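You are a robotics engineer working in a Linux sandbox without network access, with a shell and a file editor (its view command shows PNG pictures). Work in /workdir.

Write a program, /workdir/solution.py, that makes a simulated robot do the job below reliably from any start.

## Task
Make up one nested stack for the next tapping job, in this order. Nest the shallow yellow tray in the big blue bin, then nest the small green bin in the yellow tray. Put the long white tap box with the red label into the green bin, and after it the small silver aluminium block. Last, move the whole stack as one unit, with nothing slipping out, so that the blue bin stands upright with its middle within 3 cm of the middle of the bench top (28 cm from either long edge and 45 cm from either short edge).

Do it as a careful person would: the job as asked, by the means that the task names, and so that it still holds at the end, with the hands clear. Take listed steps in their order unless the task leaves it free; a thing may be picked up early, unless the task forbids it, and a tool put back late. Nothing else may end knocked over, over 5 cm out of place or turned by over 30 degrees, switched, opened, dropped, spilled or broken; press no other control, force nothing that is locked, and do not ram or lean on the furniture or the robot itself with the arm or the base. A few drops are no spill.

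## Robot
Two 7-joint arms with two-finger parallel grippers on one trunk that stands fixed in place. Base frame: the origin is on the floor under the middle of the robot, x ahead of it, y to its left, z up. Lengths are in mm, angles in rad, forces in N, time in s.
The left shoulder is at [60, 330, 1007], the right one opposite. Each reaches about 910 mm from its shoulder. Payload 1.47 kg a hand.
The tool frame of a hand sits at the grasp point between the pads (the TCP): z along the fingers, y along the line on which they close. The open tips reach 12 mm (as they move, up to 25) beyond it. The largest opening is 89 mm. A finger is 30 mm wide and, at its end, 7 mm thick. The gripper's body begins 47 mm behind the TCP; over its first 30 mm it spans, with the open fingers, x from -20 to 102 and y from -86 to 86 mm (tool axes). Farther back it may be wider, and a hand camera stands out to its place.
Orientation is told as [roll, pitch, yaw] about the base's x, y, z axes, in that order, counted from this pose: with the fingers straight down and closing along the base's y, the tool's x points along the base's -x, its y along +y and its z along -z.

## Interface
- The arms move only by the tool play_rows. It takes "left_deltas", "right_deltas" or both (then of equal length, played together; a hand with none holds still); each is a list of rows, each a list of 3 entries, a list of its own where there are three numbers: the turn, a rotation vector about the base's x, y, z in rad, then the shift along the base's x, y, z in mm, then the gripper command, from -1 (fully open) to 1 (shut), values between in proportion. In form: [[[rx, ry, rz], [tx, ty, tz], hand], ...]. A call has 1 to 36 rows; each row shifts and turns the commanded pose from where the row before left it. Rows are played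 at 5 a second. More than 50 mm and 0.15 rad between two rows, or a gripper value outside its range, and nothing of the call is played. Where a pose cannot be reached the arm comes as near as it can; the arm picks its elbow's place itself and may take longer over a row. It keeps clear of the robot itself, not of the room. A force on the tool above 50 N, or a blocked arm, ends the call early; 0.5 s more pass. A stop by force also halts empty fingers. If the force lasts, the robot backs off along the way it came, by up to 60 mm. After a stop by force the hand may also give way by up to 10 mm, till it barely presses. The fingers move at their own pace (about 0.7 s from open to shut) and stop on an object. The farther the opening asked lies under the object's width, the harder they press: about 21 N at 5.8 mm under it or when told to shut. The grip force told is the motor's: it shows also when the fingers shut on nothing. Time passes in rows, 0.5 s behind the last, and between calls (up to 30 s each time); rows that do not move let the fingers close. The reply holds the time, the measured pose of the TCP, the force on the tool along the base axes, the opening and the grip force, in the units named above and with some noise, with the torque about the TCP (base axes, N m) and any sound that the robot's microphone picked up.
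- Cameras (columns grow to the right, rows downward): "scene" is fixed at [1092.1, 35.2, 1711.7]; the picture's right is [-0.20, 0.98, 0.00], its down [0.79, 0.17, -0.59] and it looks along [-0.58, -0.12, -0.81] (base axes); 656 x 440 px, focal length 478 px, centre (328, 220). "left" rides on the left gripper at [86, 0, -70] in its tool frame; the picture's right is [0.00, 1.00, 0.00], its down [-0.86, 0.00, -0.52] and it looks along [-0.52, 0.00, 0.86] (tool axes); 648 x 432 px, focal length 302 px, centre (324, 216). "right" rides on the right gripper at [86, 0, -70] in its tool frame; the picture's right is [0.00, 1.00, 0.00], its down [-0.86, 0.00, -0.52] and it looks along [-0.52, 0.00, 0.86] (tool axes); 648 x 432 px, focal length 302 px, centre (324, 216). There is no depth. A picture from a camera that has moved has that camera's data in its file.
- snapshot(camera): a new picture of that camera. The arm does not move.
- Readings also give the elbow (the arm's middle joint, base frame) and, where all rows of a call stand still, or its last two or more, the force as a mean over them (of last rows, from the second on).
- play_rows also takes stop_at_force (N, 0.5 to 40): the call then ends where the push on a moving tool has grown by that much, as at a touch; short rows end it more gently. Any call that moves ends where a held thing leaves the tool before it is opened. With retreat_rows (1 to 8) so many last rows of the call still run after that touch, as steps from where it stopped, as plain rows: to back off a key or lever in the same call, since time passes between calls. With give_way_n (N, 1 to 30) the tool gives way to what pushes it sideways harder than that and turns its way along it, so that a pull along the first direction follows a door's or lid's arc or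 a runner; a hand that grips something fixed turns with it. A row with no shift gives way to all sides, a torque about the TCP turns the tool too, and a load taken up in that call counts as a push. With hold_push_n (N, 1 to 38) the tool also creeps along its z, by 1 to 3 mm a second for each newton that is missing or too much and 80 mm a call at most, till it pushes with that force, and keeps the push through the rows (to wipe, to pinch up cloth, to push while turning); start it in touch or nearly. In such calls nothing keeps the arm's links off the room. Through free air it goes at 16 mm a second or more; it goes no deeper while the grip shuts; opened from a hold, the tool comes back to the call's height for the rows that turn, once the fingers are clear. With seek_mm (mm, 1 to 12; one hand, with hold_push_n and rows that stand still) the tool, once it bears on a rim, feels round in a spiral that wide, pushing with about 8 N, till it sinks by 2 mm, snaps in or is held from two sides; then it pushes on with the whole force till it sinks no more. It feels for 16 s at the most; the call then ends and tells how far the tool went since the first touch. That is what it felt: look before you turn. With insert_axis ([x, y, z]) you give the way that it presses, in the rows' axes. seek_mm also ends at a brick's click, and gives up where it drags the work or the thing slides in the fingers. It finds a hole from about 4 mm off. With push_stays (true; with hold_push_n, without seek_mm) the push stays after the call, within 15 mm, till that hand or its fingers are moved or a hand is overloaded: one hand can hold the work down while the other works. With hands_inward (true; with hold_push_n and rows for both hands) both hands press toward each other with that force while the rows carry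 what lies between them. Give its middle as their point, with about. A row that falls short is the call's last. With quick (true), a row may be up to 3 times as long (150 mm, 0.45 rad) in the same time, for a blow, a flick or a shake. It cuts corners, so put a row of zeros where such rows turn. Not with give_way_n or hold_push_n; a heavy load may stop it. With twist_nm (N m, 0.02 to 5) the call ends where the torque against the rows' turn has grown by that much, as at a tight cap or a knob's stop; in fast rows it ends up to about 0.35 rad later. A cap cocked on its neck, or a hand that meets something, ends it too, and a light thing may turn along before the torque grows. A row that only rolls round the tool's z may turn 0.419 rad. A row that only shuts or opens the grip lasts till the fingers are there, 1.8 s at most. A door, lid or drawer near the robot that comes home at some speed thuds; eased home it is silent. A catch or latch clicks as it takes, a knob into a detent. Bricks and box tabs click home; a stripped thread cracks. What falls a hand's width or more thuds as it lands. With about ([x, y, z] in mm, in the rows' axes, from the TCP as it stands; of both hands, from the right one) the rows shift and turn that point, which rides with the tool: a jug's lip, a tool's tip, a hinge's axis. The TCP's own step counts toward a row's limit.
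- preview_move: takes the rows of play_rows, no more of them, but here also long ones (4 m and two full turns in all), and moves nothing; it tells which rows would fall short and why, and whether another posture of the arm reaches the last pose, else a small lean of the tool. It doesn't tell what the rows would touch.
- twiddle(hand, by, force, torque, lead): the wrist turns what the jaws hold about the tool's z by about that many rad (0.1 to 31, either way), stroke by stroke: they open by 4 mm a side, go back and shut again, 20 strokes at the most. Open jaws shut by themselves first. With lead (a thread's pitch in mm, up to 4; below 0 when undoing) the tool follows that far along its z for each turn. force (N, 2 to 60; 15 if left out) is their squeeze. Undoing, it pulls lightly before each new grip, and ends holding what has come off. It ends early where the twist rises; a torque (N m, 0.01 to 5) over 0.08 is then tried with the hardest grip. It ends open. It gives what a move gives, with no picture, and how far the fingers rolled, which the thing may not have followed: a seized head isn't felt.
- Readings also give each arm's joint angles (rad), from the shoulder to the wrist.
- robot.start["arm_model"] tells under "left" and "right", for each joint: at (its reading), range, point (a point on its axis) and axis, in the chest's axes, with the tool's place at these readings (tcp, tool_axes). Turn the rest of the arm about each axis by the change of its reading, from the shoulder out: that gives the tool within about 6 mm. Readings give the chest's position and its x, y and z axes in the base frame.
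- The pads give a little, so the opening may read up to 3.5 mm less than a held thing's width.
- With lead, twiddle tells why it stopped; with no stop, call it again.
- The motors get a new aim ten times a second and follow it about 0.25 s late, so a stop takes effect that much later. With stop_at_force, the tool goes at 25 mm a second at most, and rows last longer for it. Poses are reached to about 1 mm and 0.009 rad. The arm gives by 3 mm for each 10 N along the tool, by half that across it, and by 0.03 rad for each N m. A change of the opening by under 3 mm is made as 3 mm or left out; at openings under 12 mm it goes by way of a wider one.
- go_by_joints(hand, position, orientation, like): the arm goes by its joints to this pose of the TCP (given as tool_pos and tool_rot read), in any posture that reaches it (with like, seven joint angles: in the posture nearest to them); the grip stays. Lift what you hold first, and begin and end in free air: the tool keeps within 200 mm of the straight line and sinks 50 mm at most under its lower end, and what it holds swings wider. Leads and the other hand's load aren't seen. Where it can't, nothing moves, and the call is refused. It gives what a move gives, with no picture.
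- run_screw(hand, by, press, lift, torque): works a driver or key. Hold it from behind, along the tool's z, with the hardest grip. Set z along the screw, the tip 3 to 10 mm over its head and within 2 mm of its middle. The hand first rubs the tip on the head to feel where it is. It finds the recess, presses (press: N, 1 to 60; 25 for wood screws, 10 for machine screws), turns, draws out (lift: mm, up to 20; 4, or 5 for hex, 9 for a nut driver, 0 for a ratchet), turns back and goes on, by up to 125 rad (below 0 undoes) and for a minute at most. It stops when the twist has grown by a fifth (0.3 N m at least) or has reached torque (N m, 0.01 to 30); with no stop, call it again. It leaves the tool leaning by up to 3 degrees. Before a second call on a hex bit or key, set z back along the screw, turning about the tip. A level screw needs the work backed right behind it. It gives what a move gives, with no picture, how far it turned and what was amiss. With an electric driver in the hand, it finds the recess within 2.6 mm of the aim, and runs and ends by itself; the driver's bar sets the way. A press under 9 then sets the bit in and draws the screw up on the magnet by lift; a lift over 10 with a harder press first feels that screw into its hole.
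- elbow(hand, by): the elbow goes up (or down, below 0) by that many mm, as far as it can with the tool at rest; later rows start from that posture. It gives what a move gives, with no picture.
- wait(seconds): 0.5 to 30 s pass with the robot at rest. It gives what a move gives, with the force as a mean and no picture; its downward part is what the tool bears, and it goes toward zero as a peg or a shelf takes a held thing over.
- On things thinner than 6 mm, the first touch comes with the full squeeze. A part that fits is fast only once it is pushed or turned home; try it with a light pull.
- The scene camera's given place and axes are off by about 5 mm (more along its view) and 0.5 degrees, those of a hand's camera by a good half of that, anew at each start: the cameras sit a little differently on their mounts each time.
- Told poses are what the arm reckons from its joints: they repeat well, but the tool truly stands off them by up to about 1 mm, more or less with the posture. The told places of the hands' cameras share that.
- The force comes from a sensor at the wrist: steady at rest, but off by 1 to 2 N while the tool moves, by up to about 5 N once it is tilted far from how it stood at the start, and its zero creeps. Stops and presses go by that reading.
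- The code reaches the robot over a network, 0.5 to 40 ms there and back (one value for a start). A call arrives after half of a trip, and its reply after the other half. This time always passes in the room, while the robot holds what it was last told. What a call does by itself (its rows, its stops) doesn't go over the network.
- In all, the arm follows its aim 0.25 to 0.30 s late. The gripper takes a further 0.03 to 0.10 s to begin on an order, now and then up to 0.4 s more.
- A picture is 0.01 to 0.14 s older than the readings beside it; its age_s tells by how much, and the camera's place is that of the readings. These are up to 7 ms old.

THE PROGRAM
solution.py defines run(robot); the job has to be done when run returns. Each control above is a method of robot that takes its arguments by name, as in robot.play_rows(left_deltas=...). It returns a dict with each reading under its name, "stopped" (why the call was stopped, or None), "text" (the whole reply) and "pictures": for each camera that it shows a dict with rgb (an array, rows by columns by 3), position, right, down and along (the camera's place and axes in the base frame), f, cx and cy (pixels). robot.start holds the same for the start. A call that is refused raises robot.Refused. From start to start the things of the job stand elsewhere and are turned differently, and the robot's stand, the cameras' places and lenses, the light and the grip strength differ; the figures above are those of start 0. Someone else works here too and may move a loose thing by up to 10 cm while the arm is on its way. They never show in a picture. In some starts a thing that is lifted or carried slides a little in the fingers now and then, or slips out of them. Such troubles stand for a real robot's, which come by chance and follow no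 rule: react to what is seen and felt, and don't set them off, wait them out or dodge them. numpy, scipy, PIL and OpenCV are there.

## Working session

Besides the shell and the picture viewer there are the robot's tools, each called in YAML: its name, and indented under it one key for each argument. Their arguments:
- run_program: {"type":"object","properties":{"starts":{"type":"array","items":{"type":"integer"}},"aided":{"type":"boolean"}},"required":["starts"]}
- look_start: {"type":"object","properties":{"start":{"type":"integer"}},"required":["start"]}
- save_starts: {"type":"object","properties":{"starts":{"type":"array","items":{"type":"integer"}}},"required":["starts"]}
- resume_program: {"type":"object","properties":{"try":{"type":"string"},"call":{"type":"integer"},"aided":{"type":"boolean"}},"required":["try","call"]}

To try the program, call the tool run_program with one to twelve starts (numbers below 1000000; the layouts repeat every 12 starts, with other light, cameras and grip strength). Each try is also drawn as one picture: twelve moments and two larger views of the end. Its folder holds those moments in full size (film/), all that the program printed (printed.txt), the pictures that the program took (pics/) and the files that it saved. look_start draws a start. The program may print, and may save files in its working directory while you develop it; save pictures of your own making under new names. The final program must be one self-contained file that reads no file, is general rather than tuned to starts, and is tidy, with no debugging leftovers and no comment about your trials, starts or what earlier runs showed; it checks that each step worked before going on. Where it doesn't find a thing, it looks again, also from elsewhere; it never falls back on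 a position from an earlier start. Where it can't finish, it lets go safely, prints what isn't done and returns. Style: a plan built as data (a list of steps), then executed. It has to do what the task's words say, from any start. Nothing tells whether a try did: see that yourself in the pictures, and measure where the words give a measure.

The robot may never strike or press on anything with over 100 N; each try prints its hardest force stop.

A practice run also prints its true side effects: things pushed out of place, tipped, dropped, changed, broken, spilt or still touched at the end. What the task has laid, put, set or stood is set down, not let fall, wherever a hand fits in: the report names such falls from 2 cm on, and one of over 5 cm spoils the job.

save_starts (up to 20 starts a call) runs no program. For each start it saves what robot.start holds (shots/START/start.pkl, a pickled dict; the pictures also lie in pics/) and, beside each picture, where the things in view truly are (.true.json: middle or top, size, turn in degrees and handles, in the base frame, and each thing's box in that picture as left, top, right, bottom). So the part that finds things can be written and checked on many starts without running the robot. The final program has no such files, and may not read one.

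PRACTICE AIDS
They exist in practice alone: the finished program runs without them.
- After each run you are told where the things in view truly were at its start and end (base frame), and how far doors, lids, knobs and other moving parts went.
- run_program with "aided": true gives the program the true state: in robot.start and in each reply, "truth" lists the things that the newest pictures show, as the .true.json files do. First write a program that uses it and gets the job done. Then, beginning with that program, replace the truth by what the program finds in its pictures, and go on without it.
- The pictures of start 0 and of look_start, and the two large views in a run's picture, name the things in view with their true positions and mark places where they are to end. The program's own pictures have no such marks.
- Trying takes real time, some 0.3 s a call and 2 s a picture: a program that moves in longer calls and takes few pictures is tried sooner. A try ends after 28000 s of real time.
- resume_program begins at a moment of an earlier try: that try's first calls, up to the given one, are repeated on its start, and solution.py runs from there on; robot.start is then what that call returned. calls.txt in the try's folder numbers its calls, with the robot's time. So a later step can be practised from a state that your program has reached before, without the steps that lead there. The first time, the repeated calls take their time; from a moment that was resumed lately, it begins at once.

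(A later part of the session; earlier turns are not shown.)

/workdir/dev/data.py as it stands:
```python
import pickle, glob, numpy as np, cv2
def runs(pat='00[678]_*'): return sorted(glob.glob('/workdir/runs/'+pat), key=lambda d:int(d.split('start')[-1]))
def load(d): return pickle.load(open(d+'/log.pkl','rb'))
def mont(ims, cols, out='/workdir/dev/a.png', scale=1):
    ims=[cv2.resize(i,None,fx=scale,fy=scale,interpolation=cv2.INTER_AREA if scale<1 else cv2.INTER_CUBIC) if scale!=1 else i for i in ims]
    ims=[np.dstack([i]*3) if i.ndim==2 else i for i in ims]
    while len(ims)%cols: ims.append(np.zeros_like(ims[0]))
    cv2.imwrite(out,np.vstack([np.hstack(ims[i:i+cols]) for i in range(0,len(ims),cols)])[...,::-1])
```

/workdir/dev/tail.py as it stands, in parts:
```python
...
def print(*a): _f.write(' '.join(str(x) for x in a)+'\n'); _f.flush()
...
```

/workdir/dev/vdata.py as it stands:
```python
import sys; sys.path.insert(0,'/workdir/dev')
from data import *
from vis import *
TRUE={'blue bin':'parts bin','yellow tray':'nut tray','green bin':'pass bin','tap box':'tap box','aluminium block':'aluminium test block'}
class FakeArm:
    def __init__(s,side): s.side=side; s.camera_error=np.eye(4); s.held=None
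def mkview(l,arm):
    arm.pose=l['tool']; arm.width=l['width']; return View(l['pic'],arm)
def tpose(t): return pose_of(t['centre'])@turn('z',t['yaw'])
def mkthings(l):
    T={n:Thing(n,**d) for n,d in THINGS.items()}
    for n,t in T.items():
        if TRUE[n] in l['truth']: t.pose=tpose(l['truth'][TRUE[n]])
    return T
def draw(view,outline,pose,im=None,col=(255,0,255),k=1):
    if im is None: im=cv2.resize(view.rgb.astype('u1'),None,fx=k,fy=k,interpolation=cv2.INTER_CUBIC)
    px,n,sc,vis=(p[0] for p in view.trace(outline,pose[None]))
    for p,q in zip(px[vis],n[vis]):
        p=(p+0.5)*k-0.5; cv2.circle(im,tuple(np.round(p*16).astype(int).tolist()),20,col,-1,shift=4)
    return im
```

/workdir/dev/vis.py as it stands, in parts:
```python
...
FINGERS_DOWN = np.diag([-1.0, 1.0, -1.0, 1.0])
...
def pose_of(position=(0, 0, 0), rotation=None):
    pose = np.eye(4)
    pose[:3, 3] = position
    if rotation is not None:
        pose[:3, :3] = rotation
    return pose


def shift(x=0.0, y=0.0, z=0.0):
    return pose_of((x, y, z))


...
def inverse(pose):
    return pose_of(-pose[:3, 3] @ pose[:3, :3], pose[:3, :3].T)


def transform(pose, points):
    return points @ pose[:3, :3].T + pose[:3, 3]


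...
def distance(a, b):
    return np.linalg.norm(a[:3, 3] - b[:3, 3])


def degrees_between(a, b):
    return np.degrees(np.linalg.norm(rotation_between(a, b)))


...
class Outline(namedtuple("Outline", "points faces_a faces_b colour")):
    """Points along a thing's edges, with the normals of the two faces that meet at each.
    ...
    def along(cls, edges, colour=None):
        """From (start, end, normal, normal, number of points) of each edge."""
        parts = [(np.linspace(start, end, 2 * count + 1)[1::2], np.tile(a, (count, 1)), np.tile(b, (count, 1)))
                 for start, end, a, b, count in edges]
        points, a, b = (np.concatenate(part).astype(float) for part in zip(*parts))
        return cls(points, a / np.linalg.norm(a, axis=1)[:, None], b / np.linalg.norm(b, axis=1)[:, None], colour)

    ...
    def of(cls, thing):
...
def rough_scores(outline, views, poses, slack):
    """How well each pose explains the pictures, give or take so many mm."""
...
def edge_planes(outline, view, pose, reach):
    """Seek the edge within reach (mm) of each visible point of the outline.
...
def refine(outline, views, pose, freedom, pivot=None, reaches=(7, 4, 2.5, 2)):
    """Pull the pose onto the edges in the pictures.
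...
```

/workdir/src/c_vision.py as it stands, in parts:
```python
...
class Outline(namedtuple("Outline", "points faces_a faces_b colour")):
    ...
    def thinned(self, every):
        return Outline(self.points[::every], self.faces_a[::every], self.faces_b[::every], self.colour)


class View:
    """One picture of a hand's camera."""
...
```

```bash
cd /workdir && cat src/d_planner.py src/e_job.py
```

```text
# ---------------------------------------------------------------- choosing grasps and places

# A grasp: the tool's pose in the thing's frame before the fingers shut (approach) and after (hold).
Grasp = namedtuple("Grasp", "cost approach hold width opening")
Place = namedtuple("Place", "cost pose")
Transfer = namedtuple("Transfer", "arm grasp place")

LEANS = (0, -10, 10, -20, 20, -30, 30, -40, 40)


def wall_grasps(thing, depth=20.0, sides=(0, 90, 180, 270)):
    """Pinches of a bin's walls; the hand may lean in the plane of the wall."""
    for side, along, flip, lean in itertools.product(sides, (0, -22, 22), (0, 180), LEANS):
        out = thing.half[1 if side % 180 == 0 else 0] - thing.wall / 2
        pose = (turn("z", side) @ shift(along, out, thing.half[2] - depth) @ turn("z", flip) @ FINGERS_DOWN
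                @ turn("y", lean) @ shift(z=-tip_depth(thing.wall)))
        for opening in (30, 18):
            cost = abs(lean) / 10 + abs(along) / 15 + out / 60 + (opening < 30)
            yield Grasp(cost, pose, pose, thing.wall, opening)


def box_grasps(thing):
    """Grasps across a solid box; a light, narrow one may also be taken with the hand rolled aside."""
    up = int(np.argmax(np.abs(thing.pose[2, :3])))
    z = np.eye(3)[up] * np.sign(thing.pose[2, up])
    for across, flip in itertools.product([axis for axis in range(3) if axis != up], (1, -1)):
        width, length = 2 * thing.half[across], 2 * thing.half[3 - up - across]
        if width > FULL_OPENING - 12:
            continue
        y = np.eye(3)[across] * flip
        underside = pose_of(-z * thing.half[up], np.column_stack([np.cross(y, z), y, z]))
        slides = (0, -0.2 * length, 0.2 * length)
        rolls = (0, -12, 12, -22, 22) if width < 60 else (0,)
        for along, lean, roll, play_room in itertools.product(slides, LEANS, rolls, (19, 11)):
            opening = min(width + play_room, FULL_OPENING)
            corner = 15 * np.sin(np.radians(abs(lean)))
            tips = max(9.0, 2 * thing.half[up] - 22, 4.5 + corner)
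            hand = FINGERS_DOWN @ turn("y", lean) @ shift(z=-tip_depth(width))
            if roll:
                tips = 5.0 + corner
            raised = (opening / 2 + 6.5) * np.sin(np.radians(abs(roll)))
            approach = underside @ shift(along, 0, tips + raised) @ turn("x", roll) @ hand
            hold = underside @ shift(along, 0, tips + 0.35 * raised) @ hand
            cost = abs(lean) / 10 + abs(along) / 15 + abs(roll) / 4 + (play_room < 19)
            if tips + raised < 2 * thing.half[up] - 5:
                yield Grasp(cost, approach, hold, width, opening)


def standoff(tool, thing):
    """The pose from which the hand goes straight in, its tips just above the thing."""
    back = (thing.top() + 12 - (tool @ shift(z=25))[2, 3]) / max(-tool[2, 2], 0.5)
    return tool @ shift(z=-back)


def release_opening(grasp):
    return grasp.width + 8


class Planner:
    """Chooses hand, grasp and place so that all is in reach and the hand stays clear."""

    def __init__(self, arms, things, bench):
        self.arms, self.things, self.bench = arms, things, bench

    def obstacles(self, without=None):
        return Boxes.union([self.bench.boxes()] + [thing.boxes() for thing in self.things.values()
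                                                   if thing is not without and thing.pose is not None])

    def hover(self, tool):
        return at_height(tool, max(self.bench.top() + HOVER, tool[2, 3]))

    def carried(self, thing, pose):
        """The pose raised until the thing passes over everything else."""
        highest = max(other.top() for other in self.things.values() if other is not thing and other.pose is not None)
        return at_height(pose, max(highest + HEADROOM + thing.rise(pose), pose[2, 3] + HEADROOM))

    def can_take(self, arm, thing, grasp):
        tool = thing.pose @ grasp.approach
        near = standoff(tool, thing)
        lifted = self.carried(thing, thing.pose) @ grasp.hold
        if tool[2, 2] > -0.6 or not arm.reaches([self.hover(near), near, tool, lifted]):
            return False
        hand, others = hand_boxes(grasp.opening), self.obstacles(without=thing)
        return (all(hand.placed(pose).gap(others) > CLEARANCE for pose in (tool, near))
                and (not thing.wall or hand.placed(tool).gap(thing.boxes()) > CLEARANCE))

    def can_set(self, arm, thing, grasp, pose, start):
        tool, above = pose @ grasp.hold, self.carried(thing, pose) @ grasp.hold
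        if not arm.reaches([above, tool]):
            return False
        hand = hand_boxes(release_opening(grasp)).placed(tool)
        return (hand.gap(self.obstacles(without=thing)) > CLEARANCE
                and arm.reaches(arm.route(start, above, 40, UP), spare=8, roll_margin=0.2))

    def places_in(self, thing, container):
        """Where the thing may stand on the container's floor, lengthwise and clear of what is in it."""
        room = container.half[:2] - container.wall - thing.half[:2]
        contents = [other.boxes() for other in self.things.values()
                    if other is not thing and other.holder is container]
        places = []
        for x, y in itertools.product(np.arange(-30, 31, 10), np.arange(-30, 31, 2 if not thing.wall else 6)):
            local = shift(x, y, container.wall - container.half[2] + thing.half[2])
            margin = min(room[0] - abs(x), room[1] - abs(y))
            if contents:
                margin = min(margin, thing.hull.placed(container.pose @ local).gap(Boxes.union(contents)))
            if margin < min(5.5, room.min()):
                continue
            if thing.wall:
                cost = abs(x) / 20 + abs(y) / 6
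            else:
                cost = abs(x) / 10 + (-margin / 2 if contents else abs(abs(y) - 8) / 4)
            places += [Place(cost, container.pose @ local @ turn("z", flip)) for flip in (0, 180)]
        return sorted(places, key=lambda place: place.cost)[:40]

    def places_on_bench(self, thing):
        """Free spots near the middle of the bench, the handiest for both arms first."""
        others = Boxes.union([other.hull.placed(other.pose) for other in self.things.values()
                              if other is not thing and other.pose is not None])
        between = np.mean([arm.shoulder for arm in self.arms], axis=0) + (400, 0, 0)
        room = np.array([240, self.bench.half[1] - 25]) - np.hypot(*thing.half[:2])
        places = []
        for x, y, yaw in itertools.product(np.linspace(-room[0], room[0], 9), np.linspace(-room[1], room[1], 9),
                                           range(0, 360, 45)):
            pose = self.bench.pose @ shift(x, y, self.bench.half[2] + thing.half[2]) @ turn("z", yaw)
            gap = thing.hull.placed(pose).gap(others)
            if gap > 25:
                places.append(Place(np.linalg.norm((pose[:3, 3] - between)[:2]) / 100 - min(gap, 90) / 30, pose))
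        return sorted(places, key=lambda place: place.cost)

    def transfer(self, thing, places):
        """The cheapest way to bring the thing to one of the places, or None."""
        grasps = sorted(wall_grasps(thing) if thing.wall else box_grasps(thing), key=lambda grasp: grasp.cost)
        best, best_cost = None, np.inf
        for grasp, arm in itertools.product(grasps, self.arms):
            if not places or grasp.cost + places[0].cost >= best_cost:
                break
            if not self.can_take(arm, thing, grasp):
                continue
            start = self.carried(thing, thing.pose) @ grasp.hold
            for place in places:
                if grasp.cost + place.cost >= best_cost:
                    break
                end = place.pose @ grasp.hold
                slack, roll = arm.posture([start, end])
                cost = (grasp.cost + place.cost + abs(roll[1] - roll[0]) / 4
                        + np.maximum(0, 1 - slack / 60).sum() + np.maximum(0, np.abs(roll - np.pi) - 2.4).sum())
                if cost < best_cost and self.can_set(arm, thing, grasp, place.pose, start):
                    best, best_cost = Transfer(arm, grasp, place.pose), cost
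        return best

    def by_way_of_bench(self, thing, places):
        """A move to a free spot on the bench from which one of the places can be served, or None."""
        actual = thing.pose
        for spot in self.places_on_bench(thing)[:60]:
            first = self.transfer(thing, [spot])
            if first:
                thing.pose = spot.pose
                second = self.transfer(thing, places)
                thing.pose = actual
                if second:
                    return first
        return None

    def stack_grasps(self, stack, goal):
        """A pinch for each hand on opposite walls of the stack's bin, in reach all the way, or None."""
        lifted = shift(z=HEADROOM)
        way = [lifted @ stack.pose] + line(lifted @ stack.pose, lifted @ goal) + [goal]
        obstacles = self.obstacles()

        def best(arm, side):
            for grasp in sorted(wall_grasps(stack, 26, (side,)), key=lambda grasp: grasp.cost):
                tool = stack.pose @ grasp.approach
                if (arm.reaches([self.hover(standoff(tool, stack)), tool] + [pose @ grasp.hold for pose in way])
                        and hand_boxes(grasp.opening).placed(tool).gap(obstacles) > CLEARANCE):
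                    return grasp
            return None

        left_side = 270 if stack.pose[1, 0] > 0 else 90
        grasps = {arm: best(arm, left_side if arm.side == "left" else 360 - left_side) for arm in self.arms}
        return grasps if all(grasps.values()) else None


# ---------------------------------------------------------------- the job

class Job:
    """The steps of the plan. Each looks first, does what is left to do, and tells whether it holds."""

    def __init__(self, robot):
        readings = dict(robot.start)
        self.arms = [Arm(robot, side, readings) for side in ("left", "right")]
        self.things = {name: Thing(name, **data) for name, data in THINGS.items()}
        self.bench = Thing("bench top", (*BENCH_SIZE, 40), None)
        self.sight = Sight(robot, self.arms, self.things, self.bench)
        self.planner = Planner(self.arms, self.things, self.bench)

    # -- moving about

    def clear(self, arm):
        arm.rise(BENCH_HEIGHT + HOVER)

    def park(self, arm):
        spot = arm.shoulder + (220, 270 * arm.outward, 70)
        if np.linalg.norm(arm.pose[:3, 3] - spot) > 20:
            self.clear(arm)
            arm.move(pose_of(spot) @ turn("z", 180) @ FINGERS_DOWN)

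    def use(self, arm):
        """Get the other arm out of this one's way."""
        for other in self.arms:
            if other is not arm:
                self.park(other)
        self.clear(arm)

    def view_from_above(self, point, height, offset=(0, 0)):
        """Take a picture of a point from this height with the hand that gets there more easily."""
        eye = np.array([point[0] + offset[0], point[1] + offset[1], BENCH_HEIGHT + height])
        options = []
        for arm, yaw, lean, back in itertools.product(self.arms, range(0, 360, 45), (0, 15, 30), (0, 60, 120, 200)):
            tool = turn("z", yaw) @ FINGERS_DOWN @ turn("y", lean)
            sight_line = tool[:3, :3] @ (-0.35, 0, 0.94)
            inward = (arm.shoulder - eye) * (1, 1, 0)
            camera = eye + sight_line / sight_line[2] * (height, height, 0) + back * inward / np.linalg.norm(inward)
            tool = pose_of(camera) @ tool @ shift(-86, 0, 70)
            if arm.reaches(tool):
                effort = distance(arm.pose, tool) / 400 + degrees_between(arm.pose, tool) / 120
                options.append((back / 20 + abs(lean - 20) / 15 + effort, arm, tool))
        if not options:
            raise Trouble("no hand can look there")
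        _, arm, tool = min(options, key=lambda option: option[0])
        self.use(arm)
        arm.opening = FULL_OPENING
        arm.move(tool)
        return self.sight.look(arm)

    # -- finding things

    def survey(self):
        """Look over the whole bench with both hands, and find it and all the things."""
        for heights, places in (((470, 470), (400, 640)), ((520, 400), (330, 720))):
            views = []
            for height, x in zip(heights, places):
                for arm in self.arms:
                    self.clear(arm)
                    camera = (x, -100 + 240 * arm.outward, BENCH_HEIGHT + height)
                    arm.opening = FULL_OPENING
                    arm.move(pose_of(camera) @ turn("z", 180) @ FINGERS_DOWN @ turn("y", 20) @ shift(-86, 0, 70))
                    views.append(self.sight.look(arm))
            if self.sight.take_stock(views):
                return
        raise Trouble("not all things were found")

    def find(self, thing, views=()):
        """Bring the thing's pose up to date: from the given pictures, else from new ones."""
        if views and self.sight.locate(thing, views):
            return
        views = []
        for height, offset in ((330, (0, 0)), (330, (-90, 90)), (330, (-90, -90))):
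            views.append(self.view_from_above(thing.pose[:3, 3], height, offset))
            if self.sight.locate(thing, views):
                return
        self.survey()

    # -- taking and setting down

    def approach(self, thing, grasps):
        """Bring open hands to just above their grasps, checking on the way that the thing is still there."""
        planned = thing.pose
        for stage in ("hover", "near"):
            for arm, grasp in grasps.items():
                near = standoff(thing.pose @ grasp.approach, thing)
                arm.opening = grasp.opening
                arm.move(self.planner.hover(near) if stage == "hover" else near)
            if not self.sight.locate(thing, [self.sight.look(arm) for arm in grasps]):
                raise Trouble(f"the {thing.name} is not where it was")
            if distance(planned, thing.pose) > 10 or degrees_between(planned, thing.pose) > 6:
                raise Trouble(f"the {thing.name} has moved")
        for arm, grasp in grasps.items():
            arm.settle(standoff(thing.pose @ grasp.approach, thing))

    def take(self, thing, grasps):
        self.approach(thing, grasps)
        for arm, grasp in grasps.items():
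            if arm.move(thing.pose @ grasp.approach, step=10, touch=6):
                raise Trouble(f"the fingers met something on their way to the {thing.name}")
        for arm, grasp in grasps.items():
            arm.grip(0)
            if not max(grasp.width - 4, 1.2) < arm.width < grasp.width + 6:
                raise Trouble(f"the fingers did not shut on the {thing.name}")
            arm.held, arm.grasp = thing, grasp

    def let_go(self, arms):
        for arm in arms:
            arm.held = None
            arm.grip(arm.width + 9)
        for arm in arms:
            arm.move(shift(z=30) @ arm.pose, step=10)
            self.clear(arm)

    def carry(self, thing, transfer, container):
        """Take the thing and set it down at the transfer's place, in the container if there is one."""
        arm, planner = transfer.arm, self.planner
        self.use(arm)
        self.take(thing, {arm: transfer.grasp})
        thing.holder = None
        place = transfer.place
        lift = planner.carried(thing, thing.pose)[2, 3] - thing.pose[2, 3]
        arm.move(shift(z=lift) @ arm.pose, step=20)
        for _ in range(5):
            arm.settle(planner.carried(thing, place) @ arm.grasp.hold, step=25)
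            view = self.sight.look(arm)
            self.sight.check_hold(arm, view)
            if container:
                before = container.pose
                if not self.sight.locate(container, [view]):
                    raise Trouble(f"the {container.name} is not where it was")
                place = container.pose @ inverse(before) @ place
            above = planner.carried(thing, place) @ arm.grasp.hold
            if distance(arm.pose, above) < 6 and degrees_between(arm.pose, above) < 3:
                break
        arm.settle(above)
        goal = place @ arm.grasp.hold
        arm.move(shift(z=-4) @ goal, step=10, touch=5)
        if arm.pose[2, 3] > goal[2, 3] + 6:
            arm.move(above, step=15)
            raise Trouble(f"the {thing.name} met something on its way down")
        thing.pose, thing.holder = place, container
        self.let_go([arm])
        return self.sight.look(arm)

    def recover(self):
        """After trouble: set down whatever is still held, and get the hands clear."""
        for arm in self.arms:
            if arm.held:
                arm.held.pose = arm.pose @ inverse(arm.grasp.hold)
                if arm.width > 1:
                    arm.move(at_height(arm.pose, BENCH_HEIGHT + 20), step=10, touch=5)
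                    arm.held.pose = arm.pose @ inverse(arm.grasp.hold)
                self.let_go([arm])
            elif arm.opening == 0:
                arm.grip(arm.width + 12)
            self.clear(arm)

    # -- the steps

    def put(self, thing, into):
        if thing.lies_in(into):
            thing.holder = into
            return True
        places = self.planner.places_in(thing, into)
        transfer = self.planner.transfer(thing, places)
        if transfer:
            view = self.carry(thing, transfer, into)
        else:
            transfer = self.planner.by_way_of_bench(thing, places)
            if not transfer:
                raise Trouble(f"no grasp brings the {thing.name} into the {into.name}")
            view = self.carry(thing, transfer, None)
        self.find(into, [view])
        self.find(thing, [view])
        return False

    def make_room(self, thing, into):
        """Slide the thing against the nearer long wall with the edges of both fingers."""
        local = inverse(into.pose) @ thing.pose
        side = 1 if local[1, 3] > 0 else -1
        inner = into.half[1] - into.wall
        edge = (side * thing.hull.placed(local).corners()[0][:, 1]).min()
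        if edge > inner - 2 * thing.half[1] - 6:
            return True
        obstacles = self.planner.obstacles(without=thing)
        options = []
        for arm, flip, lean in itertools.product(self.arms, (90, 270), LEANS[:3]):
            hand = turn("z", flip) @ FINGERS_DOWN @ turn("y", lean) @ shift(z=-tip_depth(36))
            start, end = (into.pose @ shift(local[0, 3], side * y, into.wall - into.half[2] + 7) @ hand
                          for y in (edge - 15 - 6, inner - 2 * thing.half[1] - 15 - 0.5))
            if (arm.reaches([self.planner.hover(start), start, end])
                    and all(hand_boxes(36).placed(pose).gap(obstacles) > 2.5 for pose in (start, end))):
                effort = distance(arm.pose, start) / 200 + degrees_between(arm.pose, start) / 90
                options.append((effort + abs(lean) / 3, arm, start, end))
        if not options:
            raise Trouble(f"no hand gets beside the {thing.name}")
        _, arm, start, end = min(options, key=lambda option: option[0])
        self.use(arm)
        arm.opening = 36
        arm.settle(self.planner.hover(start))
        arm.settle(at_height(start, into.top() + 45))
        if arm.move(start, step=10, touch=5):
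            raise Trouble(f"the fingers met something beside the {thing.name}")
        arm.move(end, step=4, touch=8)
        arm.move(line(end, start, step=6)[0])
        self.clear(arm)
        arm.grip(FULL_OPENING)
        thing.pose = into.pose @ shift(local[0, 3], side * (inner - thing.half[1]), local[2, 3])
        view = self.sight.look(arm)
        self.find(into, [view])
        self.find(thing, [view])
        return False

    def centre_stack(self, thing):
        """Carry the stack, just off the bench and by two opposite walls, to the bench's middle."""
        offset = (self.bench.pose[:3, 3] - thing.pose[:3, 3]) * (1, 1, 0)
        if np.linalg.norm(offset) < 10:
            return True
        goal = pose_of(offset) @ thing.pose
        grasps = self.planner.stack_grasps(thing, goal)
        if not grasps:
            raise Trouble(f"the hands do not both reach the {thing.name}")
        for arm in self.arms:
            self.clear(arm)
        self.take(thing, grasps)
        offset = (self.bench.pose[:3, 3] - thing.pose[:3, 3]) * (1, 1, 0)
        for way, step, touch in ((12 * UP, 4, None), (offset, 15, None), (-13 * UP, 3, 8)):
            play({arm: line(arm.pose, pose_of(way) @ arm.pose, step) for arm in self.arms}, touch)
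        self.sight.relocate(thing, pose_of(offset) @ thing.pose)
        self.let_go(self.arms)
        self.find(thing, [self.sight.look(arm) for arm in self.arms])
        return False

    def perform(self, step):
        """Work at one step of the plan until it is seen to hold."""
        things = {key: self.things[name] for key, name in step.items() if key != "do"}
        for _ in range(ATTEMPTS):
            try:
                if getattr(self, step["do"])(**things):
                    return True
            except Trouble as trouble:
                print(f"{describe(step)}: {trouble}")
                self.recover()
                for thing in things.values():
                    self.find(thing)
        return False


def describe(step):
    return " ".join(value.replace("_", " ") if key != "into" else f"in {value}" for key, value in step.items())


def run(robot):
    job = Job(robot)
    job.survey()
    for number, step in enumerate(PLAN):
        if not job.perform(step):
            print("Not done:", "; ".join(describe(rest) for rest in PLAN[number:]))
            break
    else:
        print("The stack is made up and stands in the middle of the bench.")
    for arm in job.arms:
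        job.park(arm)
```

```bash
cd /workdir && cat > dev/t1.py <<'E'
from data import *
ims=[]
for d in runs()[:2]:
    L=load(d)
    ims+= [l['pic']['rgb'] for l in L[:4]]
mont(ims,2)
E
cd dev && python t1.py; nproc; cat ../start0/pics/000_left.json
```

```text
2
{"position": [293.0, 98.4, 1184.5], "right": [-0.0013, 1.0, -0.0013], "down": [0.855, 0.0018, 0.5188], "along": [0.5188, -0.0005, -0.855], "f": 301.5, "cx": 324.0, "cy": 216.0, "age_s": 0.026}
```

View /workdir/dev/a.png

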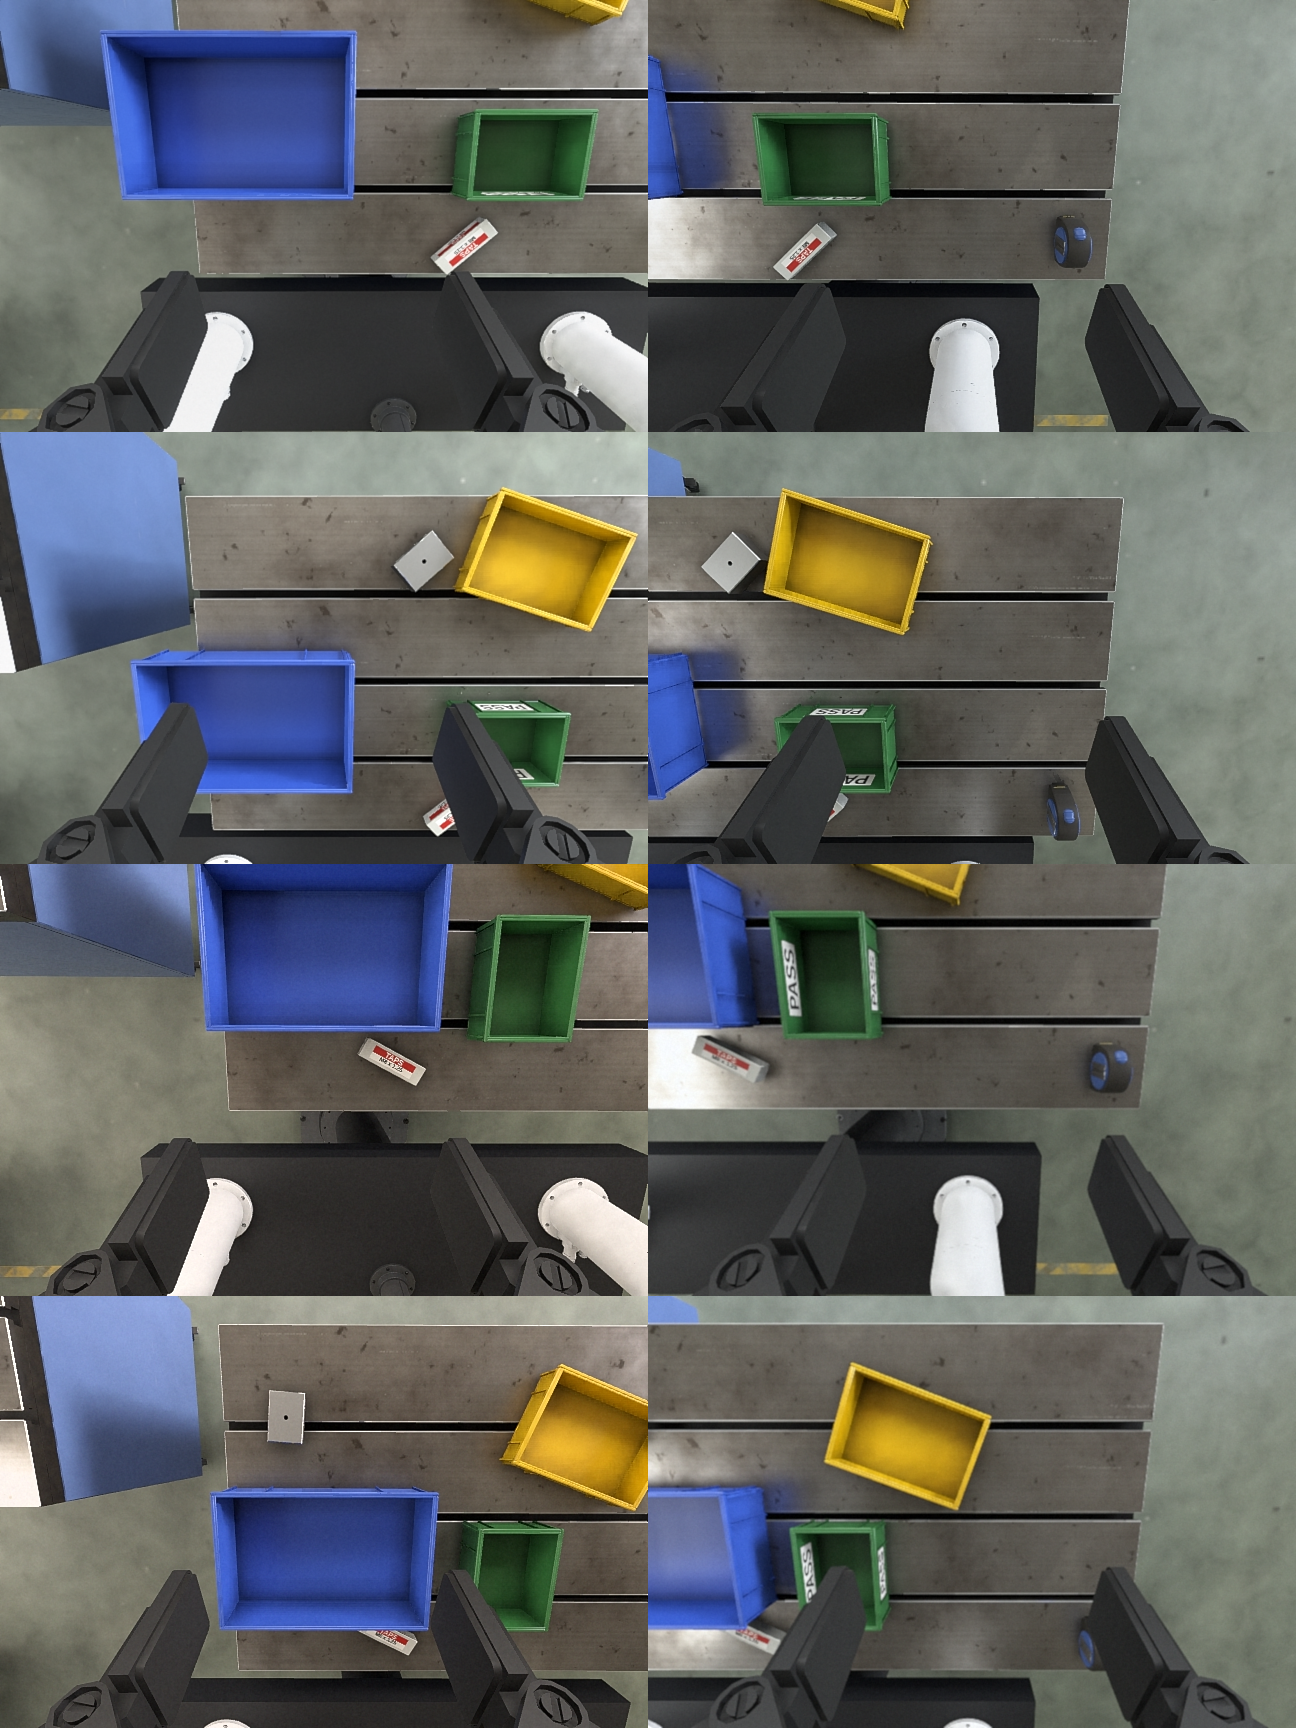

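```bash
cd /workdir/dev && cat > t2.py <<'E'
from vdata import *
CE=pickle.load(open('camerr.pkl','rb'))
LINES={'A':((-12,0,10.3),(12,0,10.3)),'B':((-14,0,8),(-14,0,-22)),'C':((15,6.5,11),(15,6.5,-2)),'D':((8,12.5,0),(8,12.5,-25)),'E':((15,2,11.3),(15,6,11.3))}
ims=[]
for d,side in [(runs()[0],'left'),(runs()[2],'right'),(runs()[5],'left'),(runs()[7],'right')]:
    L=[l for l in load(d) if l['side']==side and l['width']>88]
    arm=FakeArm(side); arm.camera_error=CE[(d,side)]
    V=[mkview(l,arm) for l in L]
    im=np.max([v.rgb for v in V],0)
    im=(np.sqrt(im/255)*255).astype('u1')
    k=3
    im=cv2.resize(im,None,fx=k,fy=k,interpolation=cv2.INTER_CUBIC)
    v=V[0]; C=inverse(v.tool)@v.camera
    print(len(V),(inverse(v.tool)@v.told).round(2).tolist(),v.opening)
    for s in (1,-1):
        for n,(a,b) in LINES.items():
            P=np.linspace(a,b,8); P[:,1]=s*(P[:,1]+44.45)
            q=transform(inverse(C),P); px=v.centre+v.focal*q[:,:2]/q[:,2:]
            for p in px: cv2.circle(im,tuple(np.round(((p+.5)*k-.5)*16).astype(int).tolist()),20,(255,0,0),-1,shift=4)
    ims.append(im[260*k:400*k,70*k:580*k])
mont(ims,1)
E
python t2.py
```

```text
10 [[0.0, -0.86, -0.52, 85.94], [1.0, -0.0, 0.0, -0.02], [-0.0, -0.52, 0.86, -69.73], [0.0, 0.0, 0.0, 1.0]] 88.8
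2 [[0.0, -0.86, -0.52, 86.82], [1.0, 0.0, 0.0, 0.19], [0.0, -0.52, 0.86, -70.76], [0.0, 0.0, 0.0, 1.0]] 88.8
7 [[-0.0, -0.86, -0.52, 85.6], [1.0, -0.0, -0.0, -0.13], [0.0, -0.52, 0.86, -70.04], [0.0, 0.0, 0.0, 1.0]] 88.8
2 [[-0.0, -0.86, -0.52, 86.11], [1.0, -0.0, -0.0, 0.46], [0.0, -0.52, 0.86, -70.82], [0.0, 0.0, 0.0, 1.0]] 88.8
```

View /workdir/dev/a.png

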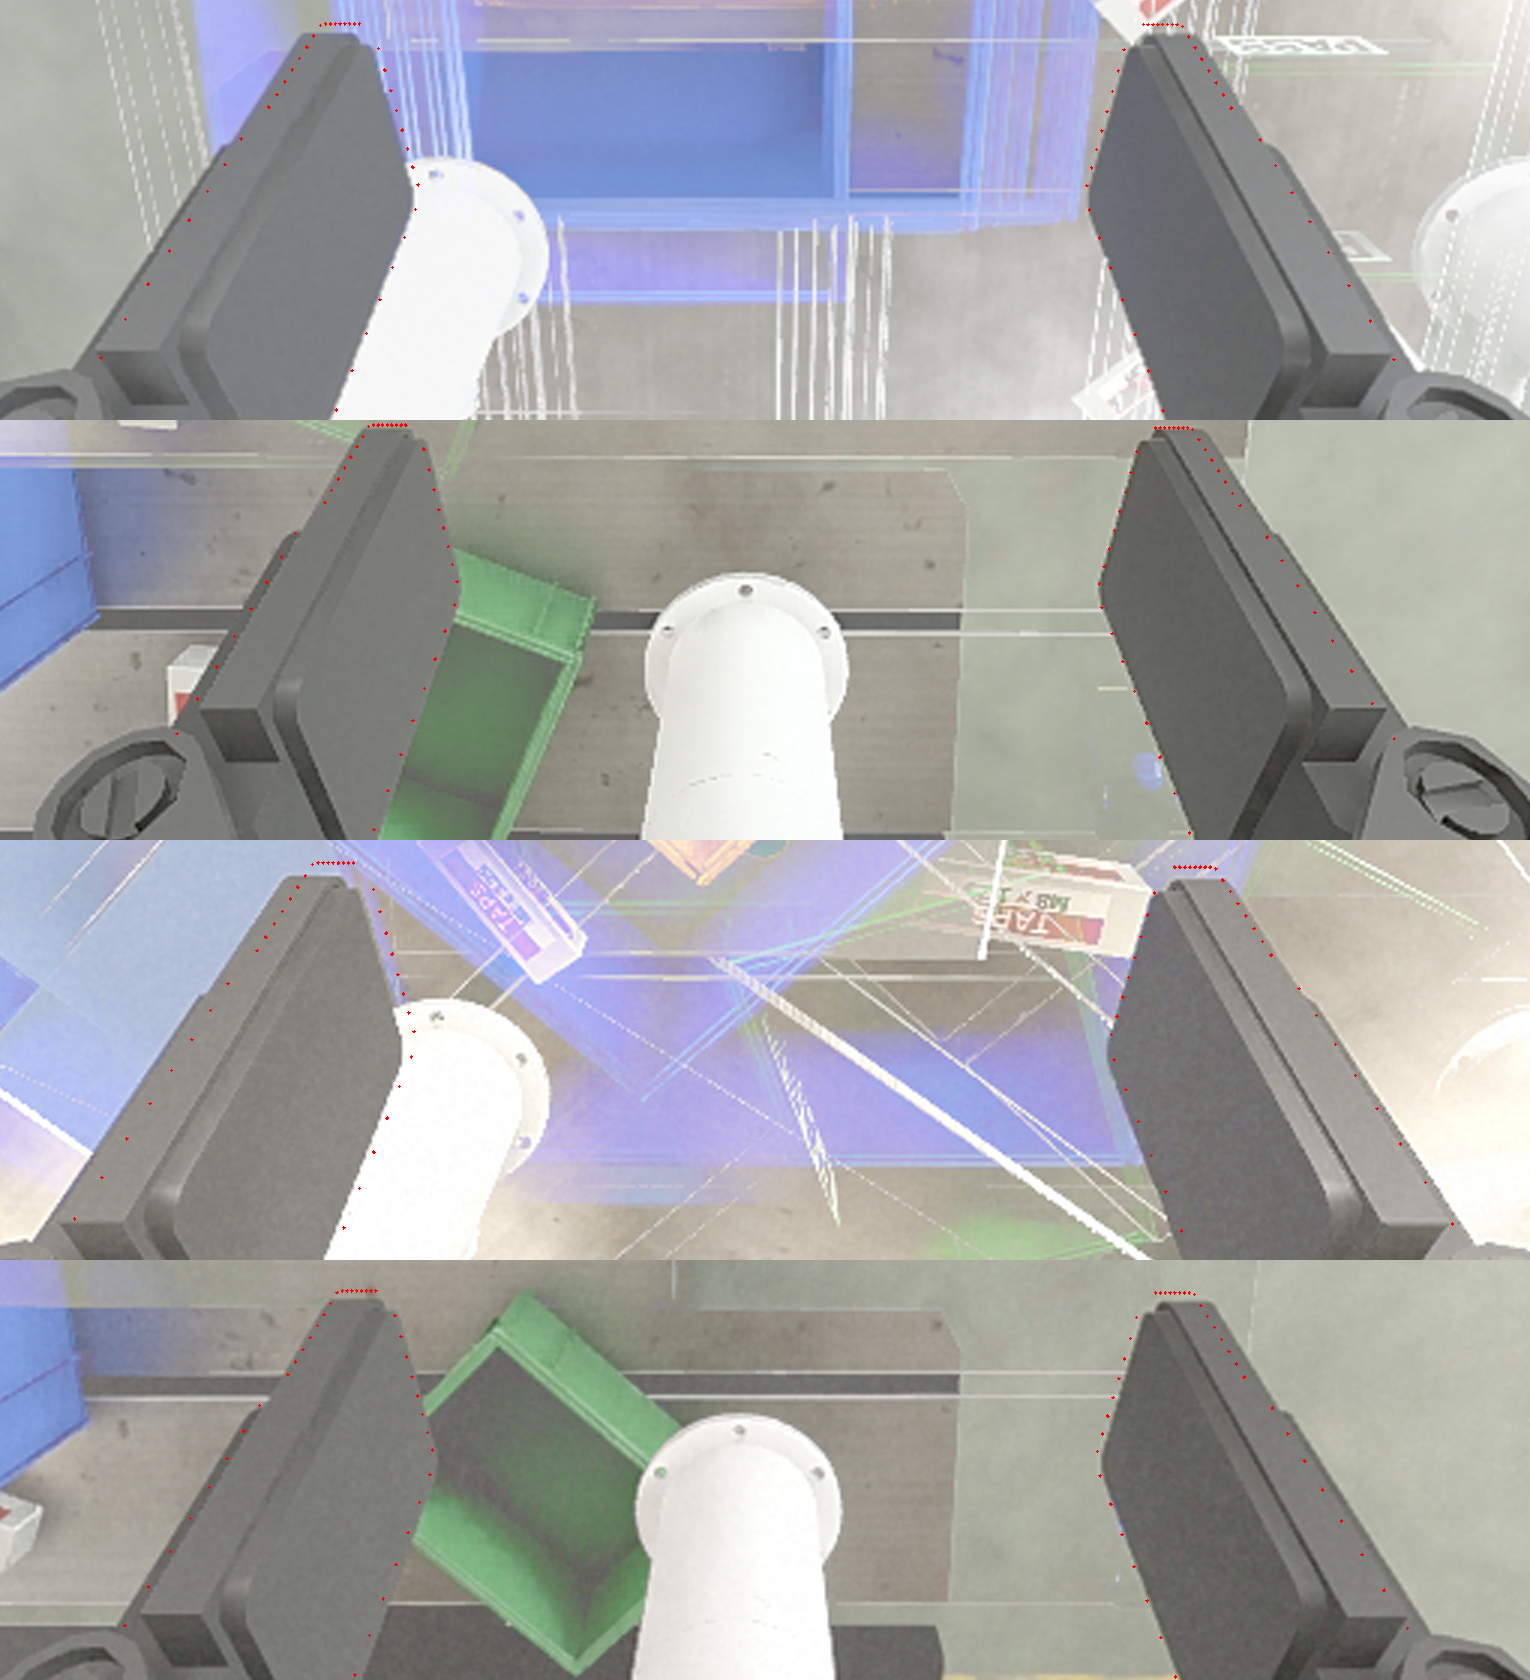

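```bash
cd /workdir/dev && cat > t3.py <<'E'
from vdata import *
import vis, copy
CE=pickle.load(open('camerr.pkl','rb'))
LINES={'A':[(-10,0,10.0),(10,0,10.0)],'B':[(-14,0,7),(-14,0,-22)],'C':[(15,6.5,9),(15,6.5,-2)],'D':[(8,12.5,-2),(8,12.5,-22)],'E':[(15,2.5,10.5),(15,6,10.5)]}
LINES={k:np.array(v,float)+(0,44.45,0) for k,v in LINES.items()}
# outward direction hints
OUT={'A':((0,-1,0),(0,0,1)),'B':((0,-1,0),(-1,0,0)),'C':((1,0,0),(0,1,0)),'D':((1,0,0),(0,1,0)),'E':((1,0,0),(0,0,1))}
N={'A':10,'B':10,'C':8,'D':8,'E':6}
MOUNT=pose_of((86,0,-70),np.array([[0,-.855,-.5188],[1,0,0],[0,-.5188,.855]]))
def outline(keys,sides=(1,-1)):
    ed=[]
    for s in sides:
        m=np.array([1,s,1])
        for k in keys: ed.append((LINES[k][0]*m,LINES[k][1]*m,np.array(OUT[k][0])*m,np.array(OUT[k][1])*m,N[k]))
    return Outline.along(ed,'dark')
data=[]
for (d,side),E in CE.items():
    L=[l for l in load(d) if l['side']==side and l['width']>88]
    arm=FakeArm(side); V=[mkview(l,arm) for l in L]
    v=V[0]; v2=copy.copy(v); v2.images={}
    v2.rgb=np.max([u.rgb for u in V[:2]],0)
    v.rgb=np.max([u.rgb for u in V],0)
    for u in (v,v2):
        u.images['dark']=-np.log(cv2.GaussianBlur(u.rgb.mean(2),(0,0),0.6)+20); u.camera=MOUNT@E
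    data.append((v,v2,E))
def fit(v,sig):
    v.camera=MOUNT.copy(); o=outline(LINES)
    g=np.array([MOUNT@shift(x,y,z)@inverse(MOUNT) for x in np.arange(-6,6.1,1) for y in np.arange(-6,6.1,1) for z in np.arange(-10,10.1,1)])
    P=g[np.argmax(rough_scores(o,[v],g,0.7))]
    f=refine(o,[v],P,sig,pivot=MOUNT,reaches=(1.2,0.8))
    return inverse(MOUNT)@inverse(f.pose)@MOUNT,f
def vec(E): return np.r_[E[:3,3],np.degrees(Rotation.from_matrix(E[:3,:3]).as_rotvec())]
for it in range(6):
    for k in LINES:
        R=[];G=[]
        for v,v2,E in data:
            v.camera=MOUNT@(E if it<2 else v.E)
            for s in (1,-1):
                o=outline(k,(s,)); p,pl,st,px=edge_planes(o,v,np.eye(4),2.0 if it<2 else 0.8)
                if len(p)==N[k]: R.append(np.where(st>0.1,(pl[:,:3]*p).sum(1)+pl[:,3],np.nan)); G.append(pl[:,:3]*(1,s,1))
        R=np.array(R); m=np.nanmedian(R,0); u=(np.arange(N[k])+.5)/N[k]; c=np.polyfit(u,m,1 if k!='E' else 0); g=np.mean(G,(0,1))
        ax={'A':2,'B':0,'C':1,'D':1,'E':2}[k]
        for e in (0,1): LINES[k][e,ax]-=np.polyval(c,e)/g[ax]
        if it in(1,5): print(k,len(R),m.round(2),'sd %.2f'%np.nanmedian(np.abs(R-m)),(LINES[k]-(0,44.45,0)).round(2).tolist())
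    if it>=1:
        D=[]
        for v,v2,E in data:
            v.E,f=fit(v,(2,2,3,.15,.15,.15)); D.append(vec(v.E)-vec(E))
        D=np.array(D); print(D.mean(0).round(2),D.std(0).round(2))
        for v,v2,E in data: v.E=shift(*-D.mean(0)[:3])@v.E
D=[]
for v,v2,E in data:
    E2,f=fit(v2,(2,2,3,.15,.15,.15)); D.append(np.r_[vec(E2)-vec(E),f.support])
print(np.array(D).round(2))
E
python t3.py 2>&1 | tail -60
```

```text
A 72 [-0.03 -0.05  0.01 -0.01 -0.01  0.    0.01  0.   -0.01  0.  ] sd 0.40 [[-10.0, 0.0, 9.19], [10.0, 0.0, 9.34]]
B 70 [-0.08  0.02  0.    0.04  0.04 -0.   -0.01  0.01 -0.02  0.01] sd 0.36 [[-13.86, 0.0, 7.0], [-13.82, 0.0, -22.0]]
C 72 [-0.11 -0.23 -0.23 -0.19 -0.16 -0.14 -0.06 -0.08] sd 0.34 [[15.0, 7.87, 9.0], [15.0, 7.99, -2.0]]
D 72 [-0.12 -0.15 -0.17 -0.12 -0.12 -0.12 -0.1  -0.11] sd 0.37 [[8.0, 14.04, -2.0], [8.0, 14.19, -22.0]]
E 72 [ 0.06 -0.06 -0.01 -0.03 -0.    0.04] sd 0.46 [[15.0, 2.5, 9.99], [15.0, 6.0, 9.99]]
[ 0.09 -0.06 -0.07 -0.01 -0.    0.03] [0.65 0.63 1.06 0.1  0.15 0.12]
[ 0.07 -0.03 -0.03 -0.01 -0.    0.03] [0.65 0.63 1.06 0.1  0.15 0.12]
[ 0.07 -0.03 -0.01 -0.01 -0.    0.03] [0.65 0.63 1.05 0.1  0.15 0.12]
[ 0.07 -0.03 -0.01 -0.01 -0.    0.03] [0.65 0.63 1.05 0.1  0.15 0.12]
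A 72 [ 0.01  0.   -0.   -0.01 -0.01 -0.01  0.01 -0.   -0.01  0.  ] sd 0.07 [[-10.0, 0.0, 9.38], [10.0, 0.0, 9.49]]
B 70 [-0.   -0.01  0.02  0.01 -0.    0.   -0.02 -0.02  0.02 -0.  ] sd 0.10 [[-13.93, 0.0, 7.0], [-13.87, 0.0, -22.0]]
C 72 [ 0.01 -0.01 -0.01  0.   -0.   -0.    0.01 -0.01] sd 0.06 [[15.0, 7.87, 9.0], [15.0, 7.89, -2.0]]
D 72 [ 0.   -0.    0.   -0.    0.   -0.    0.01 -0.  ] sd 0.06 [[8.0, 14.03, -2.0], [8.0, 14.18, -22.0]]
E 72 [ 0.07  0.02 -0.02 -0.01 -0.02 -0.01] sd 0.08 [[15.0, 2.5, 9.87], [15.0, 6.0, 9.87]]
[ 0.07 -0.03 -0.01 -0.01 -0.    0.03] [0.65 0.63 1.05 0.1  0.15 0.12]
[[ 0.18 -0.54  0.53  0.04  0.12  0.06  0.71]
 [ 0.11 -0.08  1.45 -0.26 -0.12  0.11  0.74]
 [ 0.22 -0.79  0.2  -0.11 -0.16  0.13  0.66]
 [-0.64  0.09 -1.7   0.05  0.21  0.08  0.57]
 [ 0.26 -0.43  0.73  0.01  0.15  0.06  0.75]
 [-0.2  -0.15 -2.32  0.06  0.1   0.02  0.76]
 [ 0.36 -0.51  0.27 -0.17 -0.05  0.04  0.73]
 [-0.18 -0.4  -0.63  0.01  0.    0.21  0.66]
 [ 1.27 -0.44  0.54  0.17 -0.33  0.1   0.68]
 [ 0.73  0.22 -0.82 -0.02  0.08 -0.1   0.68]
 [ 1.35 -0.62  0.88 -0.11 -0.15  0.32  0.62]
 [ 0.04 -1.25  1.23 -0.14 -0.04 -0.07  0.64]
 [-0.32  0.08  0.95 -0.    0.28 -0.01  0.66]
 [-0.31  1.35 -0.76  0.11  0.06  0.06  0.69]
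 [-0.06 -0.01  0.48  0.12  0.18 -0.02  0.73]
 [-0.08 -0.01 -1.36  0.1   0.04  0.14  0.74]
 [ 0.79  1.09  0.44  0.01 -0.17  0.31  0.63]
 [-1.93  0.22 -0.38 -0.09  0.25  0.08  0.7 ]
 [ 0.34 -0.12  0.09 -0.12  0.01 -0.24  0.62]
 [-0.09  0.52 -1.68  0.01  0.01 -0.06  0.65]
 [ 0.22 -1.05  0.74 -0.11 -0.04 -0.06  0.76]
 [ 0.47  0.55 -0.59 -0.   -0.14  0.06  0.79]
 [ 0.3  -0.97  1.04 -0.16 -0.19 -0.14  0.56]
 [ 1.81  0.95  2.7  -0.12 -0.21 -0.    0.57]
 [ 0.65 -1.03 -1.1   0.09 -0.07 -0.    0.53]
 [-0.44  1.   -1.16  0.16  0.09 -0.21  0.7 ]
 [ 0.01 -0.31  0.29 -0.08 -0.08  0.09  0.65]
 [-0.78  0.91 -0.37  0.06 -0.   -0.06  0.64]
 [-0.2  -0.15  1.04  0.09 -0.09 -0.21  0.6 ]
 [-0.34  0.83  1.23 -0.05 -0.07  0.19  0.69]
 [-0.28  0.18  0.76  0.01  0.14 -0.04  0.81]
 [-0.48  0.33 -0.56 -0.16 -0.29  0.01  0.66]
 [ 0.7   0.28 -0.62  0.07 -0.08 -0.04  0.59]
 [ 0.79 -0.35  0.2   0.1   0.16  0.13  0.52]
 [ 0.15  0.13  0.96 -0.05  0.01  0.02  0.74]
 [-0.75 -0.9  -2.2   0.08  0.2   0.03  0.66]]
```

```bash
cd /workdir/dev && cat > t4.py <<'E'
from vdata import *
import time
MOUNT=pose_of((86,0,-70),np.array([[0,-.855,-.5188],[1,0,0],[0,-.5188,.855]]))
D=[]
for d in runs():
    for l in load(d):
        v=mkview(l,FakeArm(l['side'])); D.append([distance(v.told,v.tool@MOUNT),degrees_between(v.told,v.tool@MOUNT),l['pic'].get('age_s',-1)])
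print(np.percentile(D,[10,50,90,99,100],axis=0).round(2))
L=load(runs()[0]); T=mkthings(L[3]); V=[mkview(l,FakeArm(l['side'])) for l in L[:4]]
for n in ('tap box','green bin'):
    o=Outline.of(T[n]); P=np.tile(T[n].pose,(20000,1,1)); t=time.time(); rough_scores(o.thinned(3),V[:1],P,4); print(n,len(o.points),time.time()-t)
import pickle
s=pickle.load(open('/workdir/shots/0/start.pkl','rb')); print(s.keys(), s['pictures'].keys())
E
python t4.py
```

```text
[[0.31 0.1  0.02]
 [0.65 0.16 0.04]
 [1.18 0.22 0.1 ]
 [1.45 0.27 0.12]
 [1.68 0.28 0.13]]
tap box 108 0.1523432731628418
green bin 160 0.17969179153442383
dict_keys(['stopped', 'text', 't', 'left_tool_pos', 'left_tool_rot', 'left_contact_force', 'left_torque', 'left_grip_width', 'left_finger_force', 'left_joint angles', 'left_elbow', 'right_tool_pos', 'right_tool_rot', 'right_contact_force', 'right_torque', 'right_grip_width', 'right_finger_force', 'right_joint angles', 'right_elbow', 'chest position', 'chest axes', 'pictures', 'arm_model']) dict_keys(['scene', 'right', 'left'])
```

```bash
cd /workdir/dev && cat > t4.py <<'E'
from vdata import *
MOUNT=pose_of((86,0,-70),Rotation.from_matrix(np.array([[0,-.855,-.5188],[1,0,0],[0,-.5188,.855]])).as_matrix())
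def vec(E): return np.r_[E[:3,3],np.degrees(Rotation.from_matrix(E[:3,:3]).as_rotvec())]
for d in runs()[:4]:
  for side in ('left','right'):
    D=[]
    for l in load(d):
        if l['side']!=side: continue
        v=mkview(l,FakeArm(l['side'])); D.append(vec(inverse(v.tool)@v.told@inverse(MOUNT)))
    print(d[-7:],side,np.mean(D,0).round(2),np.std(D,0).round(2))
import pickle
for k in range(4):
    s=pickle.load(open('/workdir/shots/%d/start.pkl'%k,'rb'))
    for side in ('left','right'):
        a=FakeArm(side); a.pose=pose_of(s[side+'_tool_pos'],Rotation.from_euler('xyz',s[side+'_tool_rot']).as_matrix())@FINGERS_DOWN; a.width=88.8
        v=View(s['pictures'][side],a); print(vec(inverse(v.tool)@v.told@inverse(MOUNT)).round(2))
print(s['pictures']['left'].keys())
E
python t4.py
```

```text
_start0 left [ 0.26  0.07  0.29 -0.05  0.11 -0.01] [0.47 0.22 0.28 0.07 0.09 0.04]
_start0 right [ 0.29 -0.51 -0.39 -0.08  0.17 -0.01] [0.25 0.12 0.16 0.04 0.04 0.04]
_start1 left [ 0.45  0.28  0.32 -0.06  0.1  -0.  ] [0.19 0.22 0.17 0.07 0.07 0.04]
_start1 right [ 0.03  0.38 -0.39 -0.09  0.11 -0.03] [0.19 0.12 0.11 0.03 0.03 0.04]
_start2 left [ 0.34 -0.04  0.45  0.02  0.13 -0.15] [0.26 0.3  0.15 0.07 0.06 0.03]
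_start2 right [ 0.92  0.81 -0.54  0.02  0.19 -0.14] [0.18 0.21 0.05 0.05 0.02 0.02]
_start3 left [ 0.32 -0.27  0.31  0.04  0.14  0.01] [0.28 0.21 0.2  0.06 0.05 0.04]
_start3 right [ 0.97 -0.27 -0.18  0.05  0.12  0.01] [0.15 0.47 0.28 0.04 0.04 0.04]
[ 0.4  -0.28  0.2   0.08  0.    0.04]
[ 0.62  0.67 -0.57  0.09  0.02  0.01]
[ 0.4  -0.18  0.45  0.11  0.05  0.03]
[ 0.78 -0.2  -0.3   0.11  0.07 -0.02]
[-0.04  0.65  0.28  0.01  0.05 -0.11]
[ 0.01 -0.51 -0.78  0.01  0.01 -0.16]
[ 0.3  -0.09  0.33 -0.1   0.08  0.01]
[-0.05  0.39 -0.41 -0.14  0.13  0.03]
dict_keys(['position', 'right', 'down', 'along', 'f', 'cx', 'cy', 'age_s', 'rgb'])
```

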